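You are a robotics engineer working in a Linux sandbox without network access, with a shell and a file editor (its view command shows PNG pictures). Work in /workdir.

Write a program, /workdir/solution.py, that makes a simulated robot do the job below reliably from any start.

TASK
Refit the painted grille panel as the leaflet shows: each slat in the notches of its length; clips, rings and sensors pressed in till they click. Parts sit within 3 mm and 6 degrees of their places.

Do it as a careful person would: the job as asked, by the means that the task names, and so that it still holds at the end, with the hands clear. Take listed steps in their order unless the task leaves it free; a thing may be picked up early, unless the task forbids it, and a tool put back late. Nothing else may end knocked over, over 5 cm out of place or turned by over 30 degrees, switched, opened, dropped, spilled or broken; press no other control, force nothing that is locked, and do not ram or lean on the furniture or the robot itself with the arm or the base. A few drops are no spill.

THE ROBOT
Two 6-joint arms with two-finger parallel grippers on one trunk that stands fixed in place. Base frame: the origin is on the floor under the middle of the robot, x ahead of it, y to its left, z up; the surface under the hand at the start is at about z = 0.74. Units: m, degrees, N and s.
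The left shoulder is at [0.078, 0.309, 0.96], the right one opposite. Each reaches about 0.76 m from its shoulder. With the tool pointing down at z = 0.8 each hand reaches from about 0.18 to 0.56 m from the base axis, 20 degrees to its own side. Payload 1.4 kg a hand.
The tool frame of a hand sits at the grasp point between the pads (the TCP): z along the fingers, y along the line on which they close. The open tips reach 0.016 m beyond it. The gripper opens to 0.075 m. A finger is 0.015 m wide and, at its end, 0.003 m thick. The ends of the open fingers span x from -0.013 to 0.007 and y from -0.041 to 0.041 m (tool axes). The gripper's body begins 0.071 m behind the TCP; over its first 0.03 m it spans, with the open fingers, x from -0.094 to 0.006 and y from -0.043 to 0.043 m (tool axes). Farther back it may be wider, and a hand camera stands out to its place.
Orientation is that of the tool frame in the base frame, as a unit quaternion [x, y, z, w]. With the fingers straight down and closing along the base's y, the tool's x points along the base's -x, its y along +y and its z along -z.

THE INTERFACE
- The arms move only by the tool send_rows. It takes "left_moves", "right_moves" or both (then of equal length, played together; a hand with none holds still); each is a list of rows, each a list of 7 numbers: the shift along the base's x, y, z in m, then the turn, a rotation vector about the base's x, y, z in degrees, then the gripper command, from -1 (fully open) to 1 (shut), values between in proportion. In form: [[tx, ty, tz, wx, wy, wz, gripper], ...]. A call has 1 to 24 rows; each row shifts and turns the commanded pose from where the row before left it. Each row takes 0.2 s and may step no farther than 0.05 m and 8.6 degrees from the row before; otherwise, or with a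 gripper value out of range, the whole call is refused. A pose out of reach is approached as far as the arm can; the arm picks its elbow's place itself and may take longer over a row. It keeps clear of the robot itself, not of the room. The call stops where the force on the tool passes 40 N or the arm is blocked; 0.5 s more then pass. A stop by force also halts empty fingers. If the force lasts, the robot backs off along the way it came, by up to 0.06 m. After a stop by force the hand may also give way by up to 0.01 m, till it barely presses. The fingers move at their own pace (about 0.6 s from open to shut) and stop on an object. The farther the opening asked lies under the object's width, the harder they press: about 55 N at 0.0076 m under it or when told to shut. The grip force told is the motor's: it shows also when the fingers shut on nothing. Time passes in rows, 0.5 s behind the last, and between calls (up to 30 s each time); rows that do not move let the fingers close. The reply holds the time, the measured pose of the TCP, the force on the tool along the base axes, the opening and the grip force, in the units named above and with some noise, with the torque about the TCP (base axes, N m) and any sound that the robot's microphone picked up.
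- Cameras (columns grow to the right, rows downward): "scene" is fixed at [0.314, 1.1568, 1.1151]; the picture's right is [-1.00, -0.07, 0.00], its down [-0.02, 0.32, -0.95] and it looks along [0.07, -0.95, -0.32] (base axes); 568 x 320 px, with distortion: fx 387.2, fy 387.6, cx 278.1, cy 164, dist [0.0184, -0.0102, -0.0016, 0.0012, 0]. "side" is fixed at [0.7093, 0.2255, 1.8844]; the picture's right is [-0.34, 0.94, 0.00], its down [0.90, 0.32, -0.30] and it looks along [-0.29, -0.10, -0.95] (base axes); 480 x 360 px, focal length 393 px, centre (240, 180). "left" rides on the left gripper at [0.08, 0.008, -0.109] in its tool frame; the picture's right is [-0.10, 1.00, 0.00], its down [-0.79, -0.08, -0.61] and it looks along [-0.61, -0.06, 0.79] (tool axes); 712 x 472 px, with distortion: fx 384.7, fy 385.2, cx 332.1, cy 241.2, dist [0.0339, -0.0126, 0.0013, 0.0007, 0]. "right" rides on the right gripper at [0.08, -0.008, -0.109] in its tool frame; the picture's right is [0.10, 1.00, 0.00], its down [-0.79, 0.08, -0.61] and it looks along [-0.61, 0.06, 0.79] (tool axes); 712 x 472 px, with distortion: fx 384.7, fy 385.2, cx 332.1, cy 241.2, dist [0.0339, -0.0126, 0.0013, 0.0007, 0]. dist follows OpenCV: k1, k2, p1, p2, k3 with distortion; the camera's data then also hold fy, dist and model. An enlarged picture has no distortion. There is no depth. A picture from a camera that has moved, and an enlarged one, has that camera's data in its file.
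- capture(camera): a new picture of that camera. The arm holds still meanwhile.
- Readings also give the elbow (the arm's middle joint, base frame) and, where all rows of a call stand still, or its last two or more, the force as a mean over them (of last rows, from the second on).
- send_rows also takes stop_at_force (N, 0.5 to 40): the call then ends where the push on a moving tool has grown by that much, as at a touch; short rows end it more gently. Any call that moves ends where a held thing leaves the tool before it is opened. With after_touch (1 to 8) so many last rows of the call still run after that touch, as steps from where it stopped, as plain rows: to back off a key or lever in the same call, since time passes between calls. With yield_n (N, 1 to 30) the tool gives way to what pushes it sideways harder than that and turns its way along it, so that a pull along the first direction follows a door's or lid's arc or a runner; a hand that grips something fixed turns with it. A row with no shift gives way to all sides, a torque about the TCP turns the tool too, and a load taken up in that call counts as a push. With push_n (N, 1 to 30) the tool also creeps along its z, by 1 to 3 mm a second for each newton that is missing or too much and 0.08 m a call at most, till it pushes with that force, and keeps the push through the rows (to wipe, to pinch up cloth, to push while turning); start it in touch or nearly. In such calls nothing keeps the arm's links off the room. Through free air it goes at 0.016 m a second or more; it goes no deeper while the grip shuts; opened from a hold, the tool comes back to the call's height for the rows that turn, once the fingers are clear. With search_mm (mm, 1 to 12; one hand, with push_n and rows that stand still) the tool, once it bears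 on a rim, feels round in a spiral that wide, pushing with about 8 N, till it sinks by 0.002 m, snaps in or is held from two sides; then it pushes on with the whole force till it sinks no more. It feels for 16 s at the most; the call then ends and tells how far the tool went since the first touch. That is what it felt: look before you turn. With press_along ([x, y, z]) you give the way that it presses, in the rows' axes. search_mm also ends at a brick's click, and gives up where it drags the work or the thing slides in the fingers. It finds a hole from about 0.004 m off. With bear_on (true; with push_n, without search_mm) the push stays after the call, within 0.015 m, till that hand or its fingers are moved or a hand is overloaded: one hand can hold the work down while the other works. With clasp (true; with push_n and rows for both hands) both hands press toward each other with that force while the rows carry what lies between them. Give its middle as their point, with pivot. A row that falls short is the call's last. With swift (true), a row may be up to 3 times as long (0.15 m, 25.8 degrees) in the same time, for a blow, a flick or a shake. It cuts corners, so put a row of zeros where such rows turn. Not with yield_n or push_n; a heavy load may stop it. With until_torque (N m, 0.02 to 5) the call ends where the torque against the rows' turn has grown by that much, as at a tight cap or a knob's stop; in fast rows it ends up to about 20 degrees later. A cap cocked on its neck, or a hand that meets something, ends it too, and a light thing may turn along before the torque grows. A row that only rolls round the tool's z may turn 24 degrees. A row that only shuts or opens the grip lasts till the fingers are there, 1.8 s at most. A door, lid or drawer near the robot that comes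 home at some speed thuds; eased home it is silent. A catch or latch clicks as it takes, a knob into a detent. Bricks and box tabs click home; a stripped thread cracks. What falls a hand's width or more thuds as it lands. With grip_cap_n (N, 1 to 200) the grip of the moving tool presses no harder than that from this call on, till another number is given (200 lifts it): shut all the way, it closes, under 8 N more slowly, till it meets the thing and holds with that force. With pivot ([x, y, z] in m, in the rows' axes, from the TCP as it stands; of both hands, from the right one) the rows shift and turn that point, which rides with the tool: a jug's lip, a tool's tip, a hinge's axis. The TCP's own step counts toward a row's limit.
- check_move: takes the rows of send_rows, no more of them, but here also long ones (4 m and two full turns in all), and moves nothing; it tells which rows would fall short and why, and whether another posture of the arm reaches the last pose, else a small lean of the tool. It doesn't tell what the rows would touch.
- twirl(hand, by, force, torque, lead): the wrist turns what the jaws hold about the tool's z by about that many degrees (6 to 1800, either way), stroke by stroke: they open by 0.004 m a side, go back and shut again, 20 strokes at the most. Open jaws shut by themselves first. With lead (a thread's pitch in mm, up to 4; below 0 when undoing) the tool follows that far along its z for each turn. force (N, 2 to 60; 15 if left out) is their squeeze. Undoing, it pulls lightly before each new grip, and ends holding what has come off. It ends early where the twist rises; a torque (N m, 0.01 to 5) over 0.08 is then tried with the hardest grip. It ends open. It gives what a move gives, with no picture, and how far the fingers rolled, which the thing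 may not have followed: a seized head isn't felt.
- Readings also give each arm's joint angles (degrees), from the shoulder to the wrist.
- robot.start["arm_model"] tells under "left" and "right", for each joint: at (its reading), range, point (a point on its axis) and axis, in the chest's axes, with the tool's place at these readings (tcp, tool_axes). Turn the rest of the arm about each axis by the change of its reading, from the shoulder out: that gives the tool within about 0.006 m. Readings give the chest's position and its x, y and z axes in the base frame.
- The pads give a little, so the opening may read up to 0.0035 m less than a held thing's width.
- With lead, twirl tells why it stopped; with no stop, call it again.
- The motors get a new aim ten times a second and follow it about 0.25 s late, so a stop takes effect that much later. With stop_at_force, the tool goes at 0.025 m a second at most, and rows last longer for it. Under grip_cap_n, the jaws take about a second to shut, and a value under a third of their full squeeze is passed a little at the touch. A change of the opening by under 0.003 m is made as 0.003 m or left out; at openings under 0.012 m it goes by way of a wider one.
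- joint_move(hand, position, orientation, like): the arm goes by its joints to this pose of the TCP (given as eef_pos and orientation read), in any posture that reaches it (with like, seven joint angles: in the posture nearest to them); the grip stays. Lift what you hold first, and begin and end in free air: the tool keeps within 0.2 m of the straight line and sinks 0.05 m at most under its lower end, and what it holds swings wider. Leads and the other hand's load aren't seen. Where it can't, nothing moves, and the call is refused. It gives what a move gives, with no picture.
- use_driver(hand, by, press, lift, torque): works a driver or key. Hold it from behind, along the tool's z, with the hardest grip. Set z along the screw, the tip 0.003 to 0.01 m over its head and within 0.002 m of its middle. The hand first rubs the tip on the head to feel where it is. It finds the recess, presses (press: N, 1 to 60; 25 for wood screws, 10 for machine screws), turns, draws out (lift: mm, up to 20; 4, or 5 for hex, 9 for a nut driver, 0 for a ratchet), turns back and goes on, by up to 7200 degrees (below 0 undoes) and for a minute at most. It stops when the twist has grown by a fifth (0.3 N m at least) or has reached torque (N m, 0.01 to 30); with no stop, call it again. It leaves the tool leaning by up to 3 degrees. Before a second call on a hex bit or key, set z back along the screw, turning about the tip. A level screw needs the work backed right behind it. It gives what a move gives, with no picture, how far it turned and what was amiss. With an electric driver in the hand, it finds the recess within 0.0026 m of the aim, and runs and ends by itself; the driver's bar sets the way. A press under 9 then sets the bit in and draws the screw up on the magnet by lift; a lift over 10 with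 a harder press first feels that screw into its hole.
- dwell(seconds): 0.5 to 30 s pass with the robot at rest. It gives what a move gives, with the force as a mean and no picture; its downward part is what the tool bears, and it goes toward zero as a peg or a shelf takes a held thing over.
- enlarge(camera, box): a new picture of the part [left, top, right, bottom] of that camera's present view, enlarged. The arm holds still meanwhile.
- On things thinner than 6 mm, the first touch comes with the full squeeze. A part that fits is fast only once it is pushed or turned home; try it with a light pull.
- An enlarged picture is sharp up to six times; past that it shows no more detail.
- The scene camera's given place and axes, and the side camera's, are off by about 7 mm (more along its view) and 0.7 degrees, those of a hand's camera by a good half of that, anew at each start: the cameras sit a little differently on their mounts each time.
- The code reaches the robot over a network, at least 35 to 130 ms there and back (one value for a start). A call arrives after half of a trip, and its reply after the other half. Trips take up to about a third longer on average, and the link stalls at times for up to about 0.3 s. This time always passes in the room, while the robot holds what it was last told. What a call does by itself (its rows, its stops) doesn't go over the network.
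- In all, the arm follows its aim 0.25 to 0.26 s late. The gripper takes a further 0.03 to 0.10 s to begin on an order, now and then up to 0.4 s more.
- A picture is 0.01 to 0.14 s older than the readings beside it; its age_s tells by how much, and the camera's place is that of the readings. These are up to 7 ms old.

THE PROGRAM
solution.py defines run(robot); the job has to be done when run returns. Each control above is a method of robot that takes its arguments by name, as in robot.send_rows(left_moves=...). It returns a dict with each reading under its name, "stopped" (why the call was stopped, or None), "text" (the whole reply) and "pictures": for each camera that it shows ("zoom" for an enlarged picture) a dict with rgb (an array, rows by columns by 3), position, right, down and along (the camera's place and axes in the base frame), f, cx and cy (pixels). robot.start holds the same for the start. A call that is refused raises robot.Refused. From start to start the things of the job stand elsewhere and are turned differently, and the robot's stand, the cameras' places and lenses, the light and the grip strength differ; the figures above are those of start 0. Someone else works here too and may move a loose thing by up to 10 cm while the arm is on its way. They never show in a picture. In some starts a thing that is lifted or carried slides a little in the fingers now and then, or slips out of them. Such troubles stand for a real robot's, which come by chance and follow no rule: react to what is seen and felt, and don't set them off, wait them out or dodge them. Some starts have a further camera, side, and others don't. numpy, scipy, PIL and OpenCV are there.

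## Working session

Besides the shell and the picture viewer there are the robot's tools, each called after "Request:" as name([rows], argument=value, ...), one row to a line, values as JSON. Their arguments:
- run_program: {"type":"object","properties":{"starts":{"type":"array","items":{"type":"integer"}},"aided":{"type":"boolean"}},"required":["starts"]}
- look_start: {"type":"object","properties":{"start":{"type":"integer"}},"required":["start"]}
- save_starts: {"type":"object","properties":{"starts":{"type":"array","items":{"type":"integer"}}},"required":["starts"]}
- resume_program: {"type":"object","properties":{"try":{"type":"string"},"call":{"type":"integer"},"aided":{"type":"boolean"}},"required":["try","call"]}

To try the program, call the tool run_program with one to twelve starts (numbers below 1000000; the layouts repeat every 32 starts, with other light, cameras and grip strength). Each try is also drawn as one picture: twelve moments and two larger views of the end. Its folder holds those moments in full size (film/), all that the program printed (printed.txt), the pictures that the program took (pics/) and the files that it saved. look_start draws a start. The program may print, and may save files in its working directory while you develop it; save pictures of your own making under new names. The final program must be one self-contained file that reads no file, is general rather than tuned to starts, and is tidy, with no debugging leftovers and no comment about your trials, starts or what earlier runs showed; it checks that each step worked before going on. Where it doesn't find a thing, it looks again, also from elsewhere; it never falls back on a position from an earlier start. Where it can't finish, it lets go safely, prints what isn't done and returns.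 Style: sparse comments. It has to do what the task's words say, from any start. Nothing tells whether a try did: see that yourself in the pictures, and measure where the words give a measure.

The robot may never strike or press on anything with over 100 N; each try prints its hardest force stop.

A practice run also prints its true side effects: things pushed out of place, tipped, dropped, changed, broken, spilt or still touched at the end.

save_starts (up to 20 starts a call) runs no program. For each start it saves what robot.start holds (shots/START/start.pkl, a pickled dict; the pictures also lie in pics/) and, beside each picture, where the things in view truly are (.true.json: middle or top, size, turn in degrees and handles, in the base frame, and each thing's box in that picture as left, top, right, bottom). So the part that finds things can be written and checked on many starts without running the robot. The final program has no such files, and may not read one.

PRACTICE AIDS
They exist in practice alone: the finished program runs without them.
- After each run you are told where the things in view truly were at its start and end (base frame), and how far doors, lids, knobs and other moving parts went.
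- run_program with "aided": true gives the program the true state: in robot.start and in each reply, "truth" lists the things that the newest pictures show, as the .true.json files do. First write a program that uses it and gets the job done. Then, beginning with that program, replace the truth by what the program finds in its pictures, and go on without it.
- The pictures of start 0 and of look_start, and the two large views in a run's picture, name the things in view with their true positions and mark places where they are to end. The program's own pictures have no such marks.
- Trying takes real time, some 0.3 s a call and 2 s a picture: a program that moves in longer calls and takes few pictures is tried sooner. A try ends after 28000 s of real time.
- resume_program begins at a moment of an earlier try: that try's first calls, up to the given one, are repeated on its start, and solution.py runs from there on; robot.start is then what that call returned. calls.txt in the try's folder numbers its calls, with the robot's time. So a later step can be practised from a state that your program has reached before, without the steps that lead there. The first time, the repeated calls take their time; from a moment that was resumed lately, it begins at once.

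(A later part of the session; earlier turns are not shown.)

Request:
run_program(starts=[0,1,4,5,3206,3207,3208,3209], aided=true)

```text
start 0: the program ran to its end; ended at 1017 s after 702 calls; force stops 0; side effects: none; picture: runs/014_start0/film.png
truly, at the start (base frame, m): shortest slat middle [0.324, 0.035, 0.751], turned -92.0 degrees; short slat middle [0.247, 0.34, 0.751], turned -87.0 degrees; long slat middle [0.273, 0.088, 0.751], turned -82.0 degrees; longest slat middle [0.329, 0.337, 0.751], turned -95.0 degrees; side trim middle [0.305, 0.647, 0.748], turned -94.0 degrees; fog light middle [0.526, 0.501, 0.757], turned 80.0 degrees; side trim middle [0.367, -0.111, 0.748], turned -84.0 degrees; fog light middle [0.533, -0.104, 0.757], turned 120.0 degrees; fog light ring middle [0.369, 0.512, 0.747], turned 160.0 degrees; fog light ring middle [0.558, -0.294, 0.747], turned -130.0 degrees; parking sensor middle [0.444, 0.494, 0.753], turned 25.0 degrees; parking sensor middle [0.601, 0.463, 0.753], turned 101.0 degrees; push clip middle [0.443, -0.295, 0.749], turned 96.0 degrees; push clip middle [0.607, 0.116, 0.749], turned 87.0 degrees; push clip middle [0.379, -0.156, 0.749], turned -11.0 degrees; push clip middle [0.341, -0.211, 0.749], turned 81.0 degrees
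truly, at the end (base frame, m): shortest slat middle [0.442, 0.201, 0.771], turned -90.0 degrees; short slat middle [0.468, 0.2, 0.771], turned 90.0 degrees; long slat middle [0.493, 0.2, 0.771], turned -90.0 degrees; longest slat middle [0.52, 0.201, 0.771], turned 90.0 degrees; side trim middle [0.481, 0.31, 0.778], turned -76.0 degrees; fog light middle [0.502, 0.382, 0.771], turned 79.0 degrees; side trim middle [0.481, 0.09, 0.778], turned -104.0 degrees; fog light middle [0.503, 0.019, 0.771], turned 149.0 degrees; fog light ring middle [0.502, 0.381, 0.777], turned -171.0 degrees; fog light ring middle [0.503, 0.019, 0.777], turned -101.0 degrees; parking sensor middle [0.436, 0.034, 0.767], turned 36.0 degrees; parking sensor middle [0.436, 0.366, 0.767], turned 101.0 degrees; push clip middle [0.537, 0.076, 0.776], turned 180.0 degrees; push clip middle [0.537, 0.324, 0.776], turned -168.0 degrees; push clip middle [0.423, 0.104, 0.776], turned -147.0 degrees; push clip middle [0.423, 0.296, 0.776], turned -114.0 degrees
Trying again: a side trim isn't in its seat.
Trying again: a push clip can't be reached as planned.
Trying again: a push clip won't go in.
Trying again: a push clip was put back.

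start 1: the program ran to its end; ended at 1048 s after 688 calls; force stops 0; side effects: none; picture: runs/014_start1/film.png
truly, at the start (base frame, m): shortest slat middle [0.357, -0.069, 0.751], turned -94.0 degrees; short slat middle [0.313, 0.195, 0.751], turned -90.0 degrees; long slat middle [0.314, -0.07, 0.751], turned -86.0 degrees; longest slat middle [0.381, 0.199, 0.751], turned 80.0 degrees; side trim middle [0.454, 0.422, 0.748], turned 161.0 degrees; fog light middle [0.691, 0.403, 0.757], turned 78.0 degrees; side trim middle [0.463, -0.209, 0.748], turned -80.0 degrees; fog light middle [0.646, -0.118, 0.757], turned 179.0 degrees; fog light ring middle [0.533, 0.587, 0.747], turned 144.0 degrees; fog light ring middle [0.443, -0.417, 0.747], turned 172.0 degrees; parking sensor middle [0.621, 0.483, 0.753], turned -68.0 degrees; parking sensor middle [0.389, 0.496, 0.753], turned 68.0 degrees; push clip middle [0.398, -0.12, 0.749], turned -114.0 degrees; push clip middle [0.643, -0.171, 0.749], turned -174.0 degrees; push clip middle [0.557, -0.361, 0.749], turned -149.0 degrees; push clip middle [0.345, -0.258, 0.749], turned -147.0 degrees
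truly, at the end (base frame, m): shortest slat middle [0.491, 0.101, 0.771], turned -90.0 degrees; short slat middle [0.517, 0.1, 0.771], turned -90.0 degrees; long slat middle [0.543, 0.1, 0.771], turned -90.0 degrees; longest slat middle [0.569, 0.1, 0.771], turned 90.0 degrees; side trim middle [0.53, 0.211, 0.778], turned 104.0 degrees; fog light middle [0.552, 0.281, 0.771], turned 76.0 degrees; side trim middle [0.532, -0.01, 0.778], turned -104.0 degrees; fog light middle [0.553, -0.081, 0.771], turned 179.0 degrees; fog light ring middle [0.552, 0.282, 0.777], turned 144.0 degrees; fog light ring middle [0.553, -0.08, 0.777], turned -166.0 degrees; parking sensor middle [0.487, -0.066, 0.767], turned -166.0 degrees; parking sensor middle [0.486, 0.266, 0.767], turned 68.0 degrees; push clip middle [0.474, 0.004, 0.776], turned -113.0 degrees; push clip middle [0.587, 0.225, 0.776], turned 169.0 degrees; push clip middle [0.588, -0.024, 0.776], turned -165.0 degrees; push clip middle [0.473, 0.196, 0.776], turned -169.0 degrees
Trying again: a side trim wasn't gripped.
Trying again: a push clip can't be reached as planned.
Trying again: a push clip lies askew in the fingers.
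Trying again: a push clip was put back.
Trying again: a push clip can't be reached as planned.
Trying again: a push clip can't be reached as planned.

start 4: the program ran to its end; ended at 1218 s after 839 calls; force stops 0; side effects: none; picture: runs/014_start4/film.png
truly, at the start (base frame, m): shortest slat middle [0.291, -0.039, 0.751], turned -82.0 degrees; short slat middle [0.212, 0.177, 0.751], turned -84.0 degrees; long slat middle [0.224, -0.106, 0.751], turned -96.0 degrees; longest slat middle [0.29, 0.205, 0.751], turned -88.0 degrees; side trim middle [0.261, 0.43, 0.748], turned -78.0 degrees; fog light middle [0.386, 0.493, 0.757], turned 114.0 degrees; side trim middle [0.342, -0.198, 0.748], turned 95.0 degrees; fog light middle [0.667, -0.177, 0.757], turned 71.0 degrees; fog light ring middle [0.507, 0.427, 0.747], turned -150.0 degrees; fog light ring middle [0.534, -0.21, 0.747], turned 68.0 degrees; parking sensor middle [0.419, 0.393, 0.753], turned 117.0 degrees; parking sensor middle [0.319, 0.528, 0.753], turned 89.0 degrees; push clip middle [0.512, -0.367, 0.749], turned 132.0 degrees; push clip middle [0.232, -0.25, 0.749], turned -59.0 degrees; push clip middle [0.545, -0.051, 0.749], turned 102.0 degrees; push clip middle [0.342, -0.338, 0.749], turned -93.0 degrees
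truly, at the end (base frame, m): shortest slat middle [0.392, 0.1, 0.771], turned -90.0 degrees; short slat middle [0.419, 0.099, 0.771], turned -90.0 degrees; long slat middle [0.444, 0.099, 0.771], turned -90.0 degrees; longest slat middle [0.47, 0.099, 0.771], turned -90.0 degrees; side trim middle [0.432, 0.209, 0.778], turned -76.0 degrees; fog light middle [0.453, 0.281, 0.771], turned 114.0 degrees; side trim middle [0.432, -0.011, 0.778], turned 76.0 degrees; fog light middle [0.453, -0.082, 0.771], turned 74.0 degrees; fog light ring middle [0.453, 0.28, 0.777], turned -146.0 degrees; fog light ring middle [0.453, -0.082, 0.777], turned 69.0 degrees; parking sensor middle [0.387, 0.265, 0.767], turned 118.0 degrees; parking sensor middle [0.387, -0.067, 0.767], turned -62.0 degrees; push clip middle [0.374, 0.195, 0.776], turned -166.0 degrees; push clip middle [0.488, -0.025, 0.776], turned 168.0 degrees; push clip middle [0.488, 0.223, 0.776], turned 10.0 degrees; push clip middle [0.374, 0.004, 0.776], turned -169.0 degrees
Trying again: a push clip wasn't gripped.
Trying again: a push clip lies askew in the fingers.
Trying again: a push clip was put back.
Trying again: a push clip can't be reached as planned.
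Trying again: a push clip lies askew in the fingers.
Trying again: a push clip was put back.
Trying again: a push clip lies askew in the fingers.
Trying again: a push clip was put back.

start 5: the program ran to its end; ended at 2762 s after 1580 calls; force stops 1, the hardest at 40 N; side effects: none; picture: runs/014_start5/film.png
truly, at the start (base frame, m): shortest slat middle [0.285, -0.04, 0.751], turned -90.0 degrees; short slat middle [0.213, 0.2, 0.751], turned -91.0 degrees; long slat middle [0.223, -0.035, 0.751], turned -78.0 degrees; longest slat middle [0.275, 0.234, 0.751], turned 88.0 degrees; side trim middle [0.377, 0.599, 0.748], turned -108.0 degrees; fog light middle [0.249, 0.498, 0.757], turned -114.0 degrees; side trim middle [0.326, -0.148, 0.748], turned -180.0 degrees; fog light middle [0.366, -0.409, 0.757], turned 160.0 degrees; fog light ring middle [0.439, 0.405, 0.747], turned 41.0 degrees; fog light ring middle [0.644, -0.298, 0.747], turned -72.0 degrees; parking sensor middle [0.492, 0.504, 0.753], turned -136.0 degrees; parking sensor middle [0.571, 0.398, 0.753], turned -12.0 degrees; push clip middle [0.458, -0.216, 0.749], turned -54.0 degrees; push clip middle [0.287, -0.306, 0.749], turned -9.0 degrees; push clip middle [0.567, -0.178, 0.749], turned -123.0 degrees; push clip middle [0.577, -0.045, 0.749], turned 41.0 degrees
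truly, at the end (base frame, m): shortest slat middle [0.391, 0.1, 0.771], turned -90.0 degrees; short slat middle [0.417, 0.1, 0.771], turned -90.0 degrees; long slat middle [0.443, 0.099, 0.771], turned -90.0 degrees; longest slat middle [0.469, 0.099, 0.771], turned 90.0 degrees; side trim middle [0.429, 0.21, 0.778], turned -76.0 degrees; fog light middle [0.451, 0.28, 0.771], turned -116.0 degrees; side trim middle [0.431, -0.01, 0.778], turned 76.0 degrees; fog light middle [0.452, -0.081, 0.771], turned 159.0 degrees; fog light ring middle [0.451, 0.281, 0.777], turned 43.0 degrees; fog light ring middle [0.453, -0.081, 0.777], turned -71.0 degrees; parking sensor middle [0.385, 0.265, 0.767], turned -135.0 degrees; parking sensor middle [0.387, -0.067, 0.767], turned -73.0 degrees; push clip middle [0.487, -0.025, 0.776], turned 165.0 degrees; push clip middle [0.486, 0.224, 0.776], turned -164.0 degrees; push clip middle [0.373, 0.004, 0.776], turned 171.0 degrees; push clip middle [0.372, 0.195, 0.776], turned 180.0 degrees
Trying again: a short slat isn't in its seat.
Trying again: a short slat isn't in its seat.
Trying again: a short slat isn't where it was.
Trying again: a longest slat isn't where it was.
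Trying again: a longest slat isn't where it was.
Trying again: a longest slat isn't where it was.
Trying again: a longest slat isn't where it was.
Trying again: a longest slat isn't where it was.
Trying again: a longest slat isn't where it was.
Trying again: a longest slat isn't where it was.
Trying again: a shortest slat isn't where it was.
Trying again: a longest slat isn't where it was.
Trying again: a longest slat isn't where it was.
Trying again: a short slat isn't where it was.
Trying again: a longest slat isn't where it was.
Trying again: a longest slat isn't where it was.
Trying again: a shortest slat isn't where it was.
Trying again: a short slat isn't where it was.
Trying again: a long slat isn't where it was.
Trying again: a short slat isn't where it was.
Trying again: a short slat isn't where it was.
FAILED a slat can't be found or fitted
Trying again: a side trim won't go in.
Trying again: a side trim was put back.
Trying again: a side trim isn't in its seat.
Trying again: a side trim won't go in.
Trying again: a side trim was put back.
Trying again: a push clip can't be reached as planned.
Trying again: a push clip can't be reached as planned.
Trying again: a push clip can't be reached as planned.
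Trying again: a parking sensor won't go in.
Trying again: a parking sensor was put back.
Trying again: a parking sensor won't go in.
Trying again: a parking sensor was put back.

start 3206: the program ran to its end; ended at 282 s after 145 calls; force stops 0; side effects: none; picture: runs/014_start3206/film.png
truly, at the start (base frame, m): shortest slat middle [0.36, -0.017, 0.751], turned -98.0 degrees; short slat middle [0.368, 0.263, 0.751], turned -88.0 degrees; long slat middle [0.425, 0.037, 0.751], turned -93.0 degrees; longest slat middle [0.295, 0.217, 0.751], turned -88.0 degrees; side trim middle [0.415, 0.609, 0.748], turned -150.0 degrees; fog light middle [0.446, 0.43, 0.757], turned 105.0 degrees; side trim middle [0.499, -0.182, 0.748], turned 92.0 degrees; fog light middle [0.656, 0.107, 0.757], turned -27.0 degrees; fog light ring middle [0.574, 0.56, 0.747], turned 39.0 degrees; fog light ring middle [0.687, -0.198, 0.747], turned -80.0 degrees; parking sensor middle [0.361, 0.423, 0.753], turned -127.0 degrees; parking sensor middle [0.414, 0.319, 0.753], turned 127.0 degrees; push clip middle [0.337, -0.154, 0.749], turned -19.0 degrees; push clip middle [0.415, -0.253, 0.749], turned -102.0 degrees; push clip middle [0.32, -0.239, 0.749], turned -117.0 degrees; push clip middle [0.67, -0.027, 0.749], turned 127.0 degrees
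truly, at the end (base frame, m): 
Trying again: a shortest slat was dropped on purpose.
Trying again: a longest slat isn't where it was.
Trying again: a long slat was dropped on purpose.
Trying again: a shortest slat isn't where it was.
Trying again: a longest slat isn't where it was.
EXC

start 3207: the program ran to its end; ended at 2050 s after 1154 calls; force stops 1, the hardest at 42 N; side effects: none; picture: runs/014_start3207/film.png
truly, at the start (base frame, m): shortest slat middle [0.347, -0.038, 0.751], turned -90.0 degrees; short slat middle [0.347, 0.247, 0.751], turned -83.0 degrees; long slat middle [0.309, -0.026, 0.751], turned -95.0 degrees; longest slat middle [0.406, 0.229, 0.751], turned -92.0 degrees; side trim middle [0.347, 0.466, 0.748], turned 165.0 degrees; fog light middle [0.498, 0.536, 0.757], turned -85.0 degrees; side trim middle [0.384, -0.238, 0.748], turned 173.0 degrees; fog light middle [0.67, -0.026, 0.757], turned 94.0 degrees; fog light ring middle [0.664, 0.199, 0.747], turned -87.0 degrees; fog light ring middle [0.493, -0.387, 0.747], turned 164.0 degrees; parking sensor middle [0.636, 0.562, 0.753], turned -128.0 degrees; parking sensor middle [0.654, 0.314, 0.753], turned 33.0 degrees; push clip middle [0.607, -0.244, 0.749], turned 176.0 degrees; push clip middle [0.663, -0.084, 0.749], turned -140.0 degrees; push clip middle [0.579, -0.147, 0.75], turned -50.0 degrees; push clip middle [0.5, -0.23, 0.749], turned 134.0 degrees
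truly, at the end (base frame, m): shortest slat middle [0.42, 0.051, 0.745], turned -89.0 degrees; short slat middle [0.511, 0.123, 0.767], turned -103.0 degrees; long slat middle [0.543, 0.1, 0.771], turned -91.0 degrees; longest slat middle [0.565, 0.116, 0.767], turned -94.0 degrees; side trim middle [0.471, 0.358, 0.754], turned -18.0 degrees; fog light middle [0.555, 0.282, 0.771], turned -85.0 degrees; side trim middle [0.529, -0.009, 0.778], turned 75.0 degrees; fog light middle [0.549, -0.081, 0.771], turned 95.0 degrees; fog light ring middle [0.555, 0.282, 0.777], turned -95.0 degrees; fog light ring middle [0.55, -0.08, 0.777], turned -179.0 degrees; parking sensor middle [0.679, 0.288, 0.753], turned -159.0 degrees; parking sensor middle [0.612, 0.459, 0.75], turned 89.0 degrees; push clip middle [0.499, 0.025, 0.763], turned 64.0 degrees; push clip middle [0.474, 0.006, 0.789], turned 147.0 degrees; push clip middle [0.368, -0.273, 0.75], turned -157.0 degrees; push clip middle [0.525, 0.056, 0.762], turned 74.0 degrees
in: a longest slat isn't where it was.
Trying again: a long slat isn't where it was.
Trying again: a long slat isn't where it was.
Trying again: a long slat isn't where it was.
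Trying again: a long slat isn't where it was.
Trying again: a short slat isn't where it was.
FAILED a slat can't be found or fitted
Trying again: a side trim was dropped on purpose.
Trying again: a side trim was dropped on purpose.
Trying again: a side trim wasn't gripped.
Trying again: a side trim was dropped on purpose.
Trying again: a side trim isn't in its seat.
Trying again: a side trim isn't in its seat.
Trying again: a side trim isn't in its seat.
Trying again: a side trim isn't in its seat.
Trying again: a side trim won't go in.
Trying again: a side trim was put back.
Trying again: a side trim isn't where it was.
FAILED a side trim can't be found or fitted
Trying again: a push clip can't be reached as planned.
Trying again: a push clip was dropped on purpose.
Trying again: a push clip was dropped on purpose.
Trying again: a push clip can't be reached as planned.
Trying again: a push clip isn't where it was.
Trying again: a push clip was dropped on purpose.
Trying again: a push clip isn't where it was.
A push clip looks home, but no click was heard.
Trying again: a push clip can't be reached as planned.
Trying again: a push clip can't be reached as planned.
Trying again: a push clip can't be reached as planned.
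Trying again: a push clip can't be reached as planned.
Trying again: a push clip can't be reached as planned.
Trying again: a push clip can't be reached as planned.
Trying again: a push clip can't be reached as planned.
Trying again: a push clip can't be reached as planned.
Trying again: a push clip can't be reached as planned.
Trying again: a push clip can't be reached as planned.
Trying again: a push clip can't be reached as planned.
Trying again: a push clip was dropped on purpose.
Trying again: a push clip wasn't gripped.
Trying again: a push clip isn't where it was.
FAILED a push clip can't be found or fitted
Trying again: a fog light was dropped on purpose.
Trying again: a fog light was dropped on purpose.
Trying again: a fog light isn't where it was.
Trying again: a fog light was dropped on purpose.
Trying again: a fog light ring was dropped on purpose.
Trying again: a parking sensor isn't where it was.
Trying again: a parking sensor was dropped on purpose.
Trying again: a parking sensor was dropped on purpose.
Trying again: a parking sensor isn't where it was.

start 3208: the program ran to its end; ended at 399 s after 208 calls; force stops 0; side effects: none; picture: runs/014_start3208/film.png
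truly, at the start (base frame, m): shortest slat middle [0.414, 0.015, 0.751], turned -90.0 degrees; short slat middle [0.328, 0.308, 0.751], turned -87.0 degrees; long slat middle [0.32, 0.02, 0.751], turned -84.0 degrees; longest slat middle [0.384, 0.307, 0.751], turned -100.0 degrees; side trim middle [0.488, 0.505, 0.748], turned -92.0 degrees; fog light middle [0.361, 0.553, 0.757], turned 60.0 degrees; side trim middle [0.369, -0.114, 0.748], turned 0.0 degrees; fog light middle [0.674, -0.163, 0.757], turned 96.0 degrees; fog light ring middle [0.755, 0.365, 0.747], turned -133.0 degrees; fog light ring middle [0.346, -0.303, 0.747], turned -161.0 degrees; parking sensor middle [0.64, 0.489, 0.753], turned -52.0 degrees; parking sensor middle [0.491, 0.665, 0.753], turned -165.0 degrees; push clip middle [0.533, -0.176, 0.749], turned 131.0 degrees; push clip middle [0.425, -0.323, 0.749], turned 71.0 degrees; push clip middle [0.525, -0.289, 0.749], turned 91.0 degrees; push clip middle [0.647, 0.019, 0.749], turned -161.0 degrees
truly, at the end (base frame, m): shortest slat middle [0.461, 0.082, 0.781], turned -89.0 degrees; short slat middle [0.519, 0.149, 0.781], turned 90.0 degrees; long slat middle [0.499, 0.077, 0.773], turned -103.0 degrees; longest slat middle [0.57, 0.149, 0.771], turned 90.0 degrees; side trim middle [0.488, 0.505, 0.748], turned -92.0 degrees; fog light middle [0.361, 0.553, 0.757], turned 60.0 degrees; side trim middle [0.369, -0.114, 0.748], turned 0.0 degrees; fog light middle [0.674, -0.163, 0.757], turned 96.0 degrees; fog light ring middle [0.755, 0.365, 0.747], turned -133.0 degrees; fog light ring middle [0.346, -0.303, 0.747], turned -161.0 degrees; parking sensor middle [0.64, 0.489, 0.753], turned -52.0 degrees; parking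 sensor middle [0.491, 0.665, 0.753], turned -165.0 degrees; push clip middle [0.533, -0.176, 0.749], turned 131.0 degrees; push clip middle [0.425, -0.323, 0.749], turned 71.0 degrees; push clip middle [0.525, -0.289, 0.749], turned 91.0 degrees; push clip middle [0.647, 0.019, 0.749], turned -161.0 degrees
Trying again: a long slat was dropped on purpose.
Trying again: a long slat was dropped on purpose.
Trying again: a short slat isn't in its seat.
Trying again: a shortest slat was dropped on purpose.
Trying again: a longest slat isn't where it was.
Trying again: a longest slat isn't where it was.
Trying again: a long slat isn't where it was.
Trying again: a long slat isn't where it was.
EXC

start 3209: the program ran to its end; ended at 1878 s after 1100 calls; force stops 5, the hardest at 42 N; side effects: wg trim on the floor; picture: runs/014_start3209/film.png
truly, at the start (base frame, m): shortest slat middle [0.287, 0.063, 0.751], turned -91.0 degrees; short slat middle [0.321, 0.249, 0.751], turned -91.0 degrees; long slat middle [0.23, 0.003, 0.751], turned -81.0 degrees; longest slat middle [0.259, 0.328, 0.751], turned -84.0 degrees; side trim middle [0.254, 0.501, 0.748], turned -97.0 degrees; fog light middle [0.367, 0.578, 0.757], turned -11.0 degrees; side trim middle [0.251, -0.239, 0.748], turned 39.0 degrees; fog light middle [0.346, -0.103, 0.757], turned -23.0 degrees; fog light ring middle [0.515, 0.559, 0.747], turned -2.0 degrees; fog light ring middle [0.497, -0.093, 0.747], turned -99.0 degrees; parking sensor middle [0.473, 0.498, 0.753], turned -98.0 degrees; parking sensor middle [0.245, 0.603, 0.753], turned -105.0 degrees; push clip middle [0.586, -0.181, 0.749], turned 18.0 degrees; push clip middle [0.425, -0.119, 0.749],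 turned -17.0 degrees; push clip middle [0.35, -0.263, 0.749], turned 144.0 degrees; push clip middle [0.601, -0.054, 0.749], turned -92.0 degrees
truly, at the end (base frame, m): 
Trying again: a long slat was dropped on purpose.
Trying again: a long slat isn't in its seat.
Trying again: a long slat isn't in its seat.
Trying again: a long slat isn't where it was.
Trying again: a short slat was dropped on purpose.
Trying again: a short slat isn't where it was.
Trying again: a longest slat was dropped on purpose.
Trying again: a shortest slat isn't where it was.
Trying again: a side trim was dropped on purpose.
Trying again: a side trim isn't in its seat.
Trying again: a side trim won't go in.
Trying again: a side trim was put back.
Trying again: a side trim was dropped on purpose.
Trying again: a side trim won't go in.
Trying again: a side trim was put back.
Trying again: a side trim was dropped on purpose.
Trying again: a side trim wasn't gripped.
Trying again: a side trim wasn't gripped.
Trying again: a side trim wasn't gripped.
Trying again: a side trim wasn't gripped.
Trying again: a side trim can't be reached as planned.
Trying again: a side trim wasn't gripped.
Trying again: a side trim wasn't gripped.
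Trying again: a side trim wasn't gripped.
Trying again: a side trim wasn't gripped.
Trying again: a side trim isn't in its seat.
FAILED a side trim can't be found or fitted
Trying again: a push clip was dropped on purpose.
Trying again: a push clip can't be reached as planned.
Trying again: a push clip can't be reached as planned.
Trying again: a push clip was dropped on purpose.
Trying again: a push clip can't be reached as planned.
Trying again: a push clip can't be reached as planned.
Trying again: a push clip was dropped on purpose.
Trying again: a push clip isn't where it was.
Trying again: a push clip can't be reached as planned.
Trying again: a push clip can't be reached as planned.
Trying again: a push clip was dropped on purpose.
Trying again: a push clip isn't where it was.
Trying again: a push clip was dropped on purpose.
Trying again: a fog light was dropped on purpose.
Trying again: a fog light was dropped on purpose.
Trying again: a fog light isn't where it was.
Trying again: a fog light ring was dropped on purpose.
Trying again: a fog light ring was dropped on purpose.
Trying again: a fog light ring was dropped on purpose.
A fog light ring looks home, but no click was heard.
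Trying again: a parking sensor was dropped on purpose.
Trying again: a parking sensor was dropped on purpose.
```

```bash
cd /workdir; ls; wc -l src/*; ls runs | tail -12; cat lg.sh; cat exp/job.py; cat harness.py
```

```text
__pycache__
ba0.py
ba1.py
build.py
calls.py
core.py
crop.py
devlib.py
dv.py
ed.py
exp
fing.py
harness.py
kin0.py
kin1.py
leaf.py
lg.sh
meas.py
mont.py
off.py
pics
plot.py
runs
sh.py
shots
showlog.py
solution.py
src
src_013
start0
t1.py
t10.py
t11.py
t12.py
t13.py
t14.py
t15.py
t2.py
t3.py
t4.py
t5.py
t6.py
t7.py
t8.py
t9.py
tab.py
tmp
vis0.py
   106 src/a_geom.py
   352 src/b_shapes.py
   281 src/c_vision.py
   281 src/d_search.py
   260 src/e_arm.py
    96 src/f_plan.py
   245 src/g_bench.py
   103 src/h_grasp.py
   285 src/i_hands.py
   170 src/j_job.py
  2179 total
013_start0
013_start1
013_start2
013_start3
014_start0
014_start1
014_start3206
014_start3207
014_start3208
014_start3209
014_start4
014_start5
#!/bin/bash
# lg.sh run from to [pattern to drop]
awk -v a=$2 -v b=$3 '{ if (match($0,/^\[[0-9]+/)) n=substr($0,2,RLENGTH-1)+0; if (n>=a && n<=b) print }' runs/$1/log.txt | grep -v -E "${4:-travel|locate|paint}" | sed -E 's/np.float64//g; s/array//g; s/ +/ /g; s/\[ /[/g; s/ \]/]/g; s/\. /.0 /g' | cut -c1-${W:-200}
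START = int(_os.getcwd().split("start")[-1]) if "start" in _os.getcwd() else 0


class Dropper(Job):
    """Dev only: lets parts fall on their way, to practise finding them again."""
    rng = np.random.default_rng(START)
    drops = {}

    def present(self, arm, place, posed, dip=0):
        part = arm.load
        family = part.kind.width
        far = norm(part.T[:3, 3] - place[:3, 3]) > 0.06
        if far and self.drops.get(family, 0) < (5 if part.kind in SLATS else len(part.kind.seats) + 1) and self.rng.random() < 0.75 and any(place is s for s in part.kind.seats):
            self.drops[family] = self.drops.get(family, 0) + 1
            cost, poses = puttings(arm, part.kind, raised(place, 2.5 * MM), inv(arm.hold)[None], self.relief(part), span(dip, 3))
            steps = arm.steps(route(arm, posed(poses[0] @ arm.hold) @ inv(arm.hold), self.outline_of(arm), self.relief(part)))
            k = int(self.rng.uniform(0.25, 1.0) * len(steps))
            rows = [[*map(float, s[:3]), *map(float, s[3:] / DEG), 1.0 if i < k - 1 else 1 - 2 * min(part.kind.width + 0.008, OPEN) / OPEN] for i, s in enumerate(steps[:k + 1])]
            for batch in batches(rows, 24):
                arm.take(self.robot.send_rows(**{arm.side + "_moves": batch}))
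            part.T, arm.load, arm.error = arm.tool @ arm.hold, None, np.zeros(6)
            arm.grip(part.kind.width + 0.008)
            note("DROPPED", part.kind.name, k, len(steps), (part.middle / MM).round())
            raise Gone(part, "was dropped on purpose")
        return super().present(arm, place, posed, dip)

    def pretend(self, part):
        note("PRETEND", part.kind.name)
        part.seat = self.open_seats(part.kind)[0]
        if part not in self.parts:
            self.parts.append(part)

    def find_again(self, family, lost):
        self.search(family, lost, [])
        if sum(part.score > 0.45 for part in self.loose(family)) < self.lacking(family):
            self.pretend(Part(lost.kind, lost.kind.seats[self.open_seats(lost.kind)[0]]))
            self.take_stock([])

    def fit_one(self, family):
        try:
            super().fit_one(family)
        except Gone as gone:
            if "can't be taken" not in str(gone):
                raise
            self.pretend(gone.part)


def run(robot):
    import resource
    robot = begin(robot)
    job = (Dropper if START >= 3200 else Job)(robot)
    try:
        job.survey()
        save_state(job)
        for family in FAMILIES:
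            try:
                job.fit_family(family)
            except Trouble as trouble:
                note("FAILED", trouble)
                print("FAILED", trouble)
                job.leave()
    except Exception:
        note(_tb.format_exc())
        print("EXC")
    job.leave()
    note("cpu", _time.process_time(), "rss", resource.getrusage(resource.RUSAGE_SELF).ru_maxrss // 1024)


# ---------------------------------------------------------------- dev harness
import pickle as _pickle, time as _time, traceback as _tb, os as _os
_LOG = None
_REC = None


def note(*a):
    if _LOG is not None:
        with np.printoptions(suppress=True, linewidth=200):
            print("[%d %.0fs]" % (_REC.n, _REC.t), *a, file=_LOG, flush=True)


def keep(name, thing):
    if _LOG is not None:
        _pickle.dump(thing, open(name + ".pkl", "wb"))


class Recorder:
    def __init__(self, robot, n=0, first=None):
        self.robot, self.start, self.Refused, self.n, self.t = robot, first or robot.start, robot.Refused, n, 0
        self.file = open("calls.pkl", "wb")
        self.truth = {}
        self.last = robot.start
        _pickle.dump(("start", {}, self.start), self.file)

    def __getattr__(self, name):
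        def call(**k):
            r = getattr(self.robot, name)(**k)
            self.n += 1
            self.t = r.get("time", self.t)
            self.last = r
            s = dict(r)
            s["pictures"] = {c: {a: b for a, b in p.items() if a != "rgb"} for c, p in r.get("pictures", {}).items()}
            _pickle.dump((name, k, s), self.file)
            self.file.flush()
            return r
        return call


def begin(robot, n=0, first=None):
    global _LOG, _REC
    _LOG = open("log.txt", "w")
    _REC = Recorder(robot, n, first)
    return _REC


UNITS = np.array([MM] * 3 + [DEG] * 3)


def attitude(T):
    return round(np.degrees(np.arcsin(np.clip(-T[2, 0], -1, 1)))), round(np.degrees(np.arcsin(T[2, 1]))), round(heading(-T[:3, 0]) / DEG)


def pack(view):
    return dict(rgb=view.rgb, f=view.f[0], fy=view.f[1], cx=view.centre[0] + .5, cy=view.centre[1] + .5, dist=view.dist, T=view.T, rider=view.riders[0][1],
                width=2 * np.abs(view.riders[0][0].corners[0][:, 1]).min(), grey=view.grey, located=view.located)


def unpack(p):
    view = View(p, p["T"], [(hand_shape(p.get("width", 0.0)), p["rider"])], p.get("grey", 150.0))
    view.located = p.get("located", False)
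    return view


def state_of(b):
    return dict(cal={k: getattr(b.calibration, k) for k in ("mounts", "views", "values", "spread")},
                parts=[(p.kind.name, p.T, p.score, p.seat, p.astray) for p in b.parts], parked=b.parked, leaflet=b.leaflet, greys=b.greys,
                blocks=[shape.corners[0] / MM for shape, _ in b.blocks], n=_REC.n, extra={k: getattr(b, k) for k in ("table",) if hasattr(b, k)},
                arms=[dict(opening=a.opening, error=a.error, hold=a.hold, origin=a.origin, read=a.read, width=a.width, load=None if a.load is None else b.parts.index(a.load)) for a in b.arms])


def save_state(b):
    keep("state%d" % _REC.n, state_of(b))


def restore(b, state):
    for k, v in state["cal"].items():
        setattr(b.calibration, k, v)
    kinds = {k.name: k for k in KINDS}
    for name, T, score, seat, *more in state["parts"]:
        b.parts.append(Part(kinds[name], T, score, *more))
        b.parts[-1].seat = seat
    for corners in state["blocks"]:
        s = Shape()
        s.solid(corners)
        b.blocks.append((s.done(), np.eye(4)))
    b.parked, b.leaflet, b.greys, b.surveyed = state["parked"], state["leaflet"], state["greys"], True
    b.__dict__.update(state["extra"])
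    for a, d in zip(b.arms, state["arms"]):
        a.opening, a.error, a.hold, a.load = d["opening"], d["error"], d["hold"], None if d["load"] is None else b.parts[d["load"]]
        if "read" in d:
            a.origin, a.read, a.width = d["origin"], d["read"], d["width"]
            a.q = a.chain.angles(a.read)[0]
    return b


def first_of(folder):
    return _pickle.load(open(folder + "/calls.pkl", "rb"))[2]


def offline(folder, state):
    from types import SimpleNamespace
    if not isinstance(state, dict):
        state = _pickle.load(open(f"{folder}/state{state}.pkl", "rb"))
    b = Job(SimpleNamespace(start=first_of(folder), Refused=KeyError))
    return restore(b, state)


def load_state(cls, robot, folder, n):
    state = _pickle.load(open(f"{folder}/state{n}.pkl", "rb"))
    first = first_of(folder)
    robot = begin(robot, state["n"], first)
    b = cls(robot)
    restore(b, state)
    b.arms[0].take(robot.dwell(seconds=0.5))
    b.arms[1].take(robot.last)
    return b


def tell(b, part):
    truth = _REC.last.get("truth")
    if truth:
        things = truth["things"] if isinstance(truth, dict) else truth
        here = apply(b.calibration.panel(), part.middle)
        same = [t for t in things if t["name"] == part.kind.name]
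        if same:
            t = min(same, key=lambda t: norm(np.array(t["centre"]) - here))
            axis = (b.calibration.panel() @ part.T)[:3]
            note("    truth-est", ((np.array(t["centre"]) - here) / MM).round(1), "z", t["centre"][2], "tilt", t["tilt"], "est", round(angle_between(axis[:, 2], UP) / DEG, 1),
                 "yaw", "" if part.kind.round else round(wrap(t["yaw"] - heading(axis[:, 0]) / DEG + 90 * (part.kind is TRIM), 180), 1))
```

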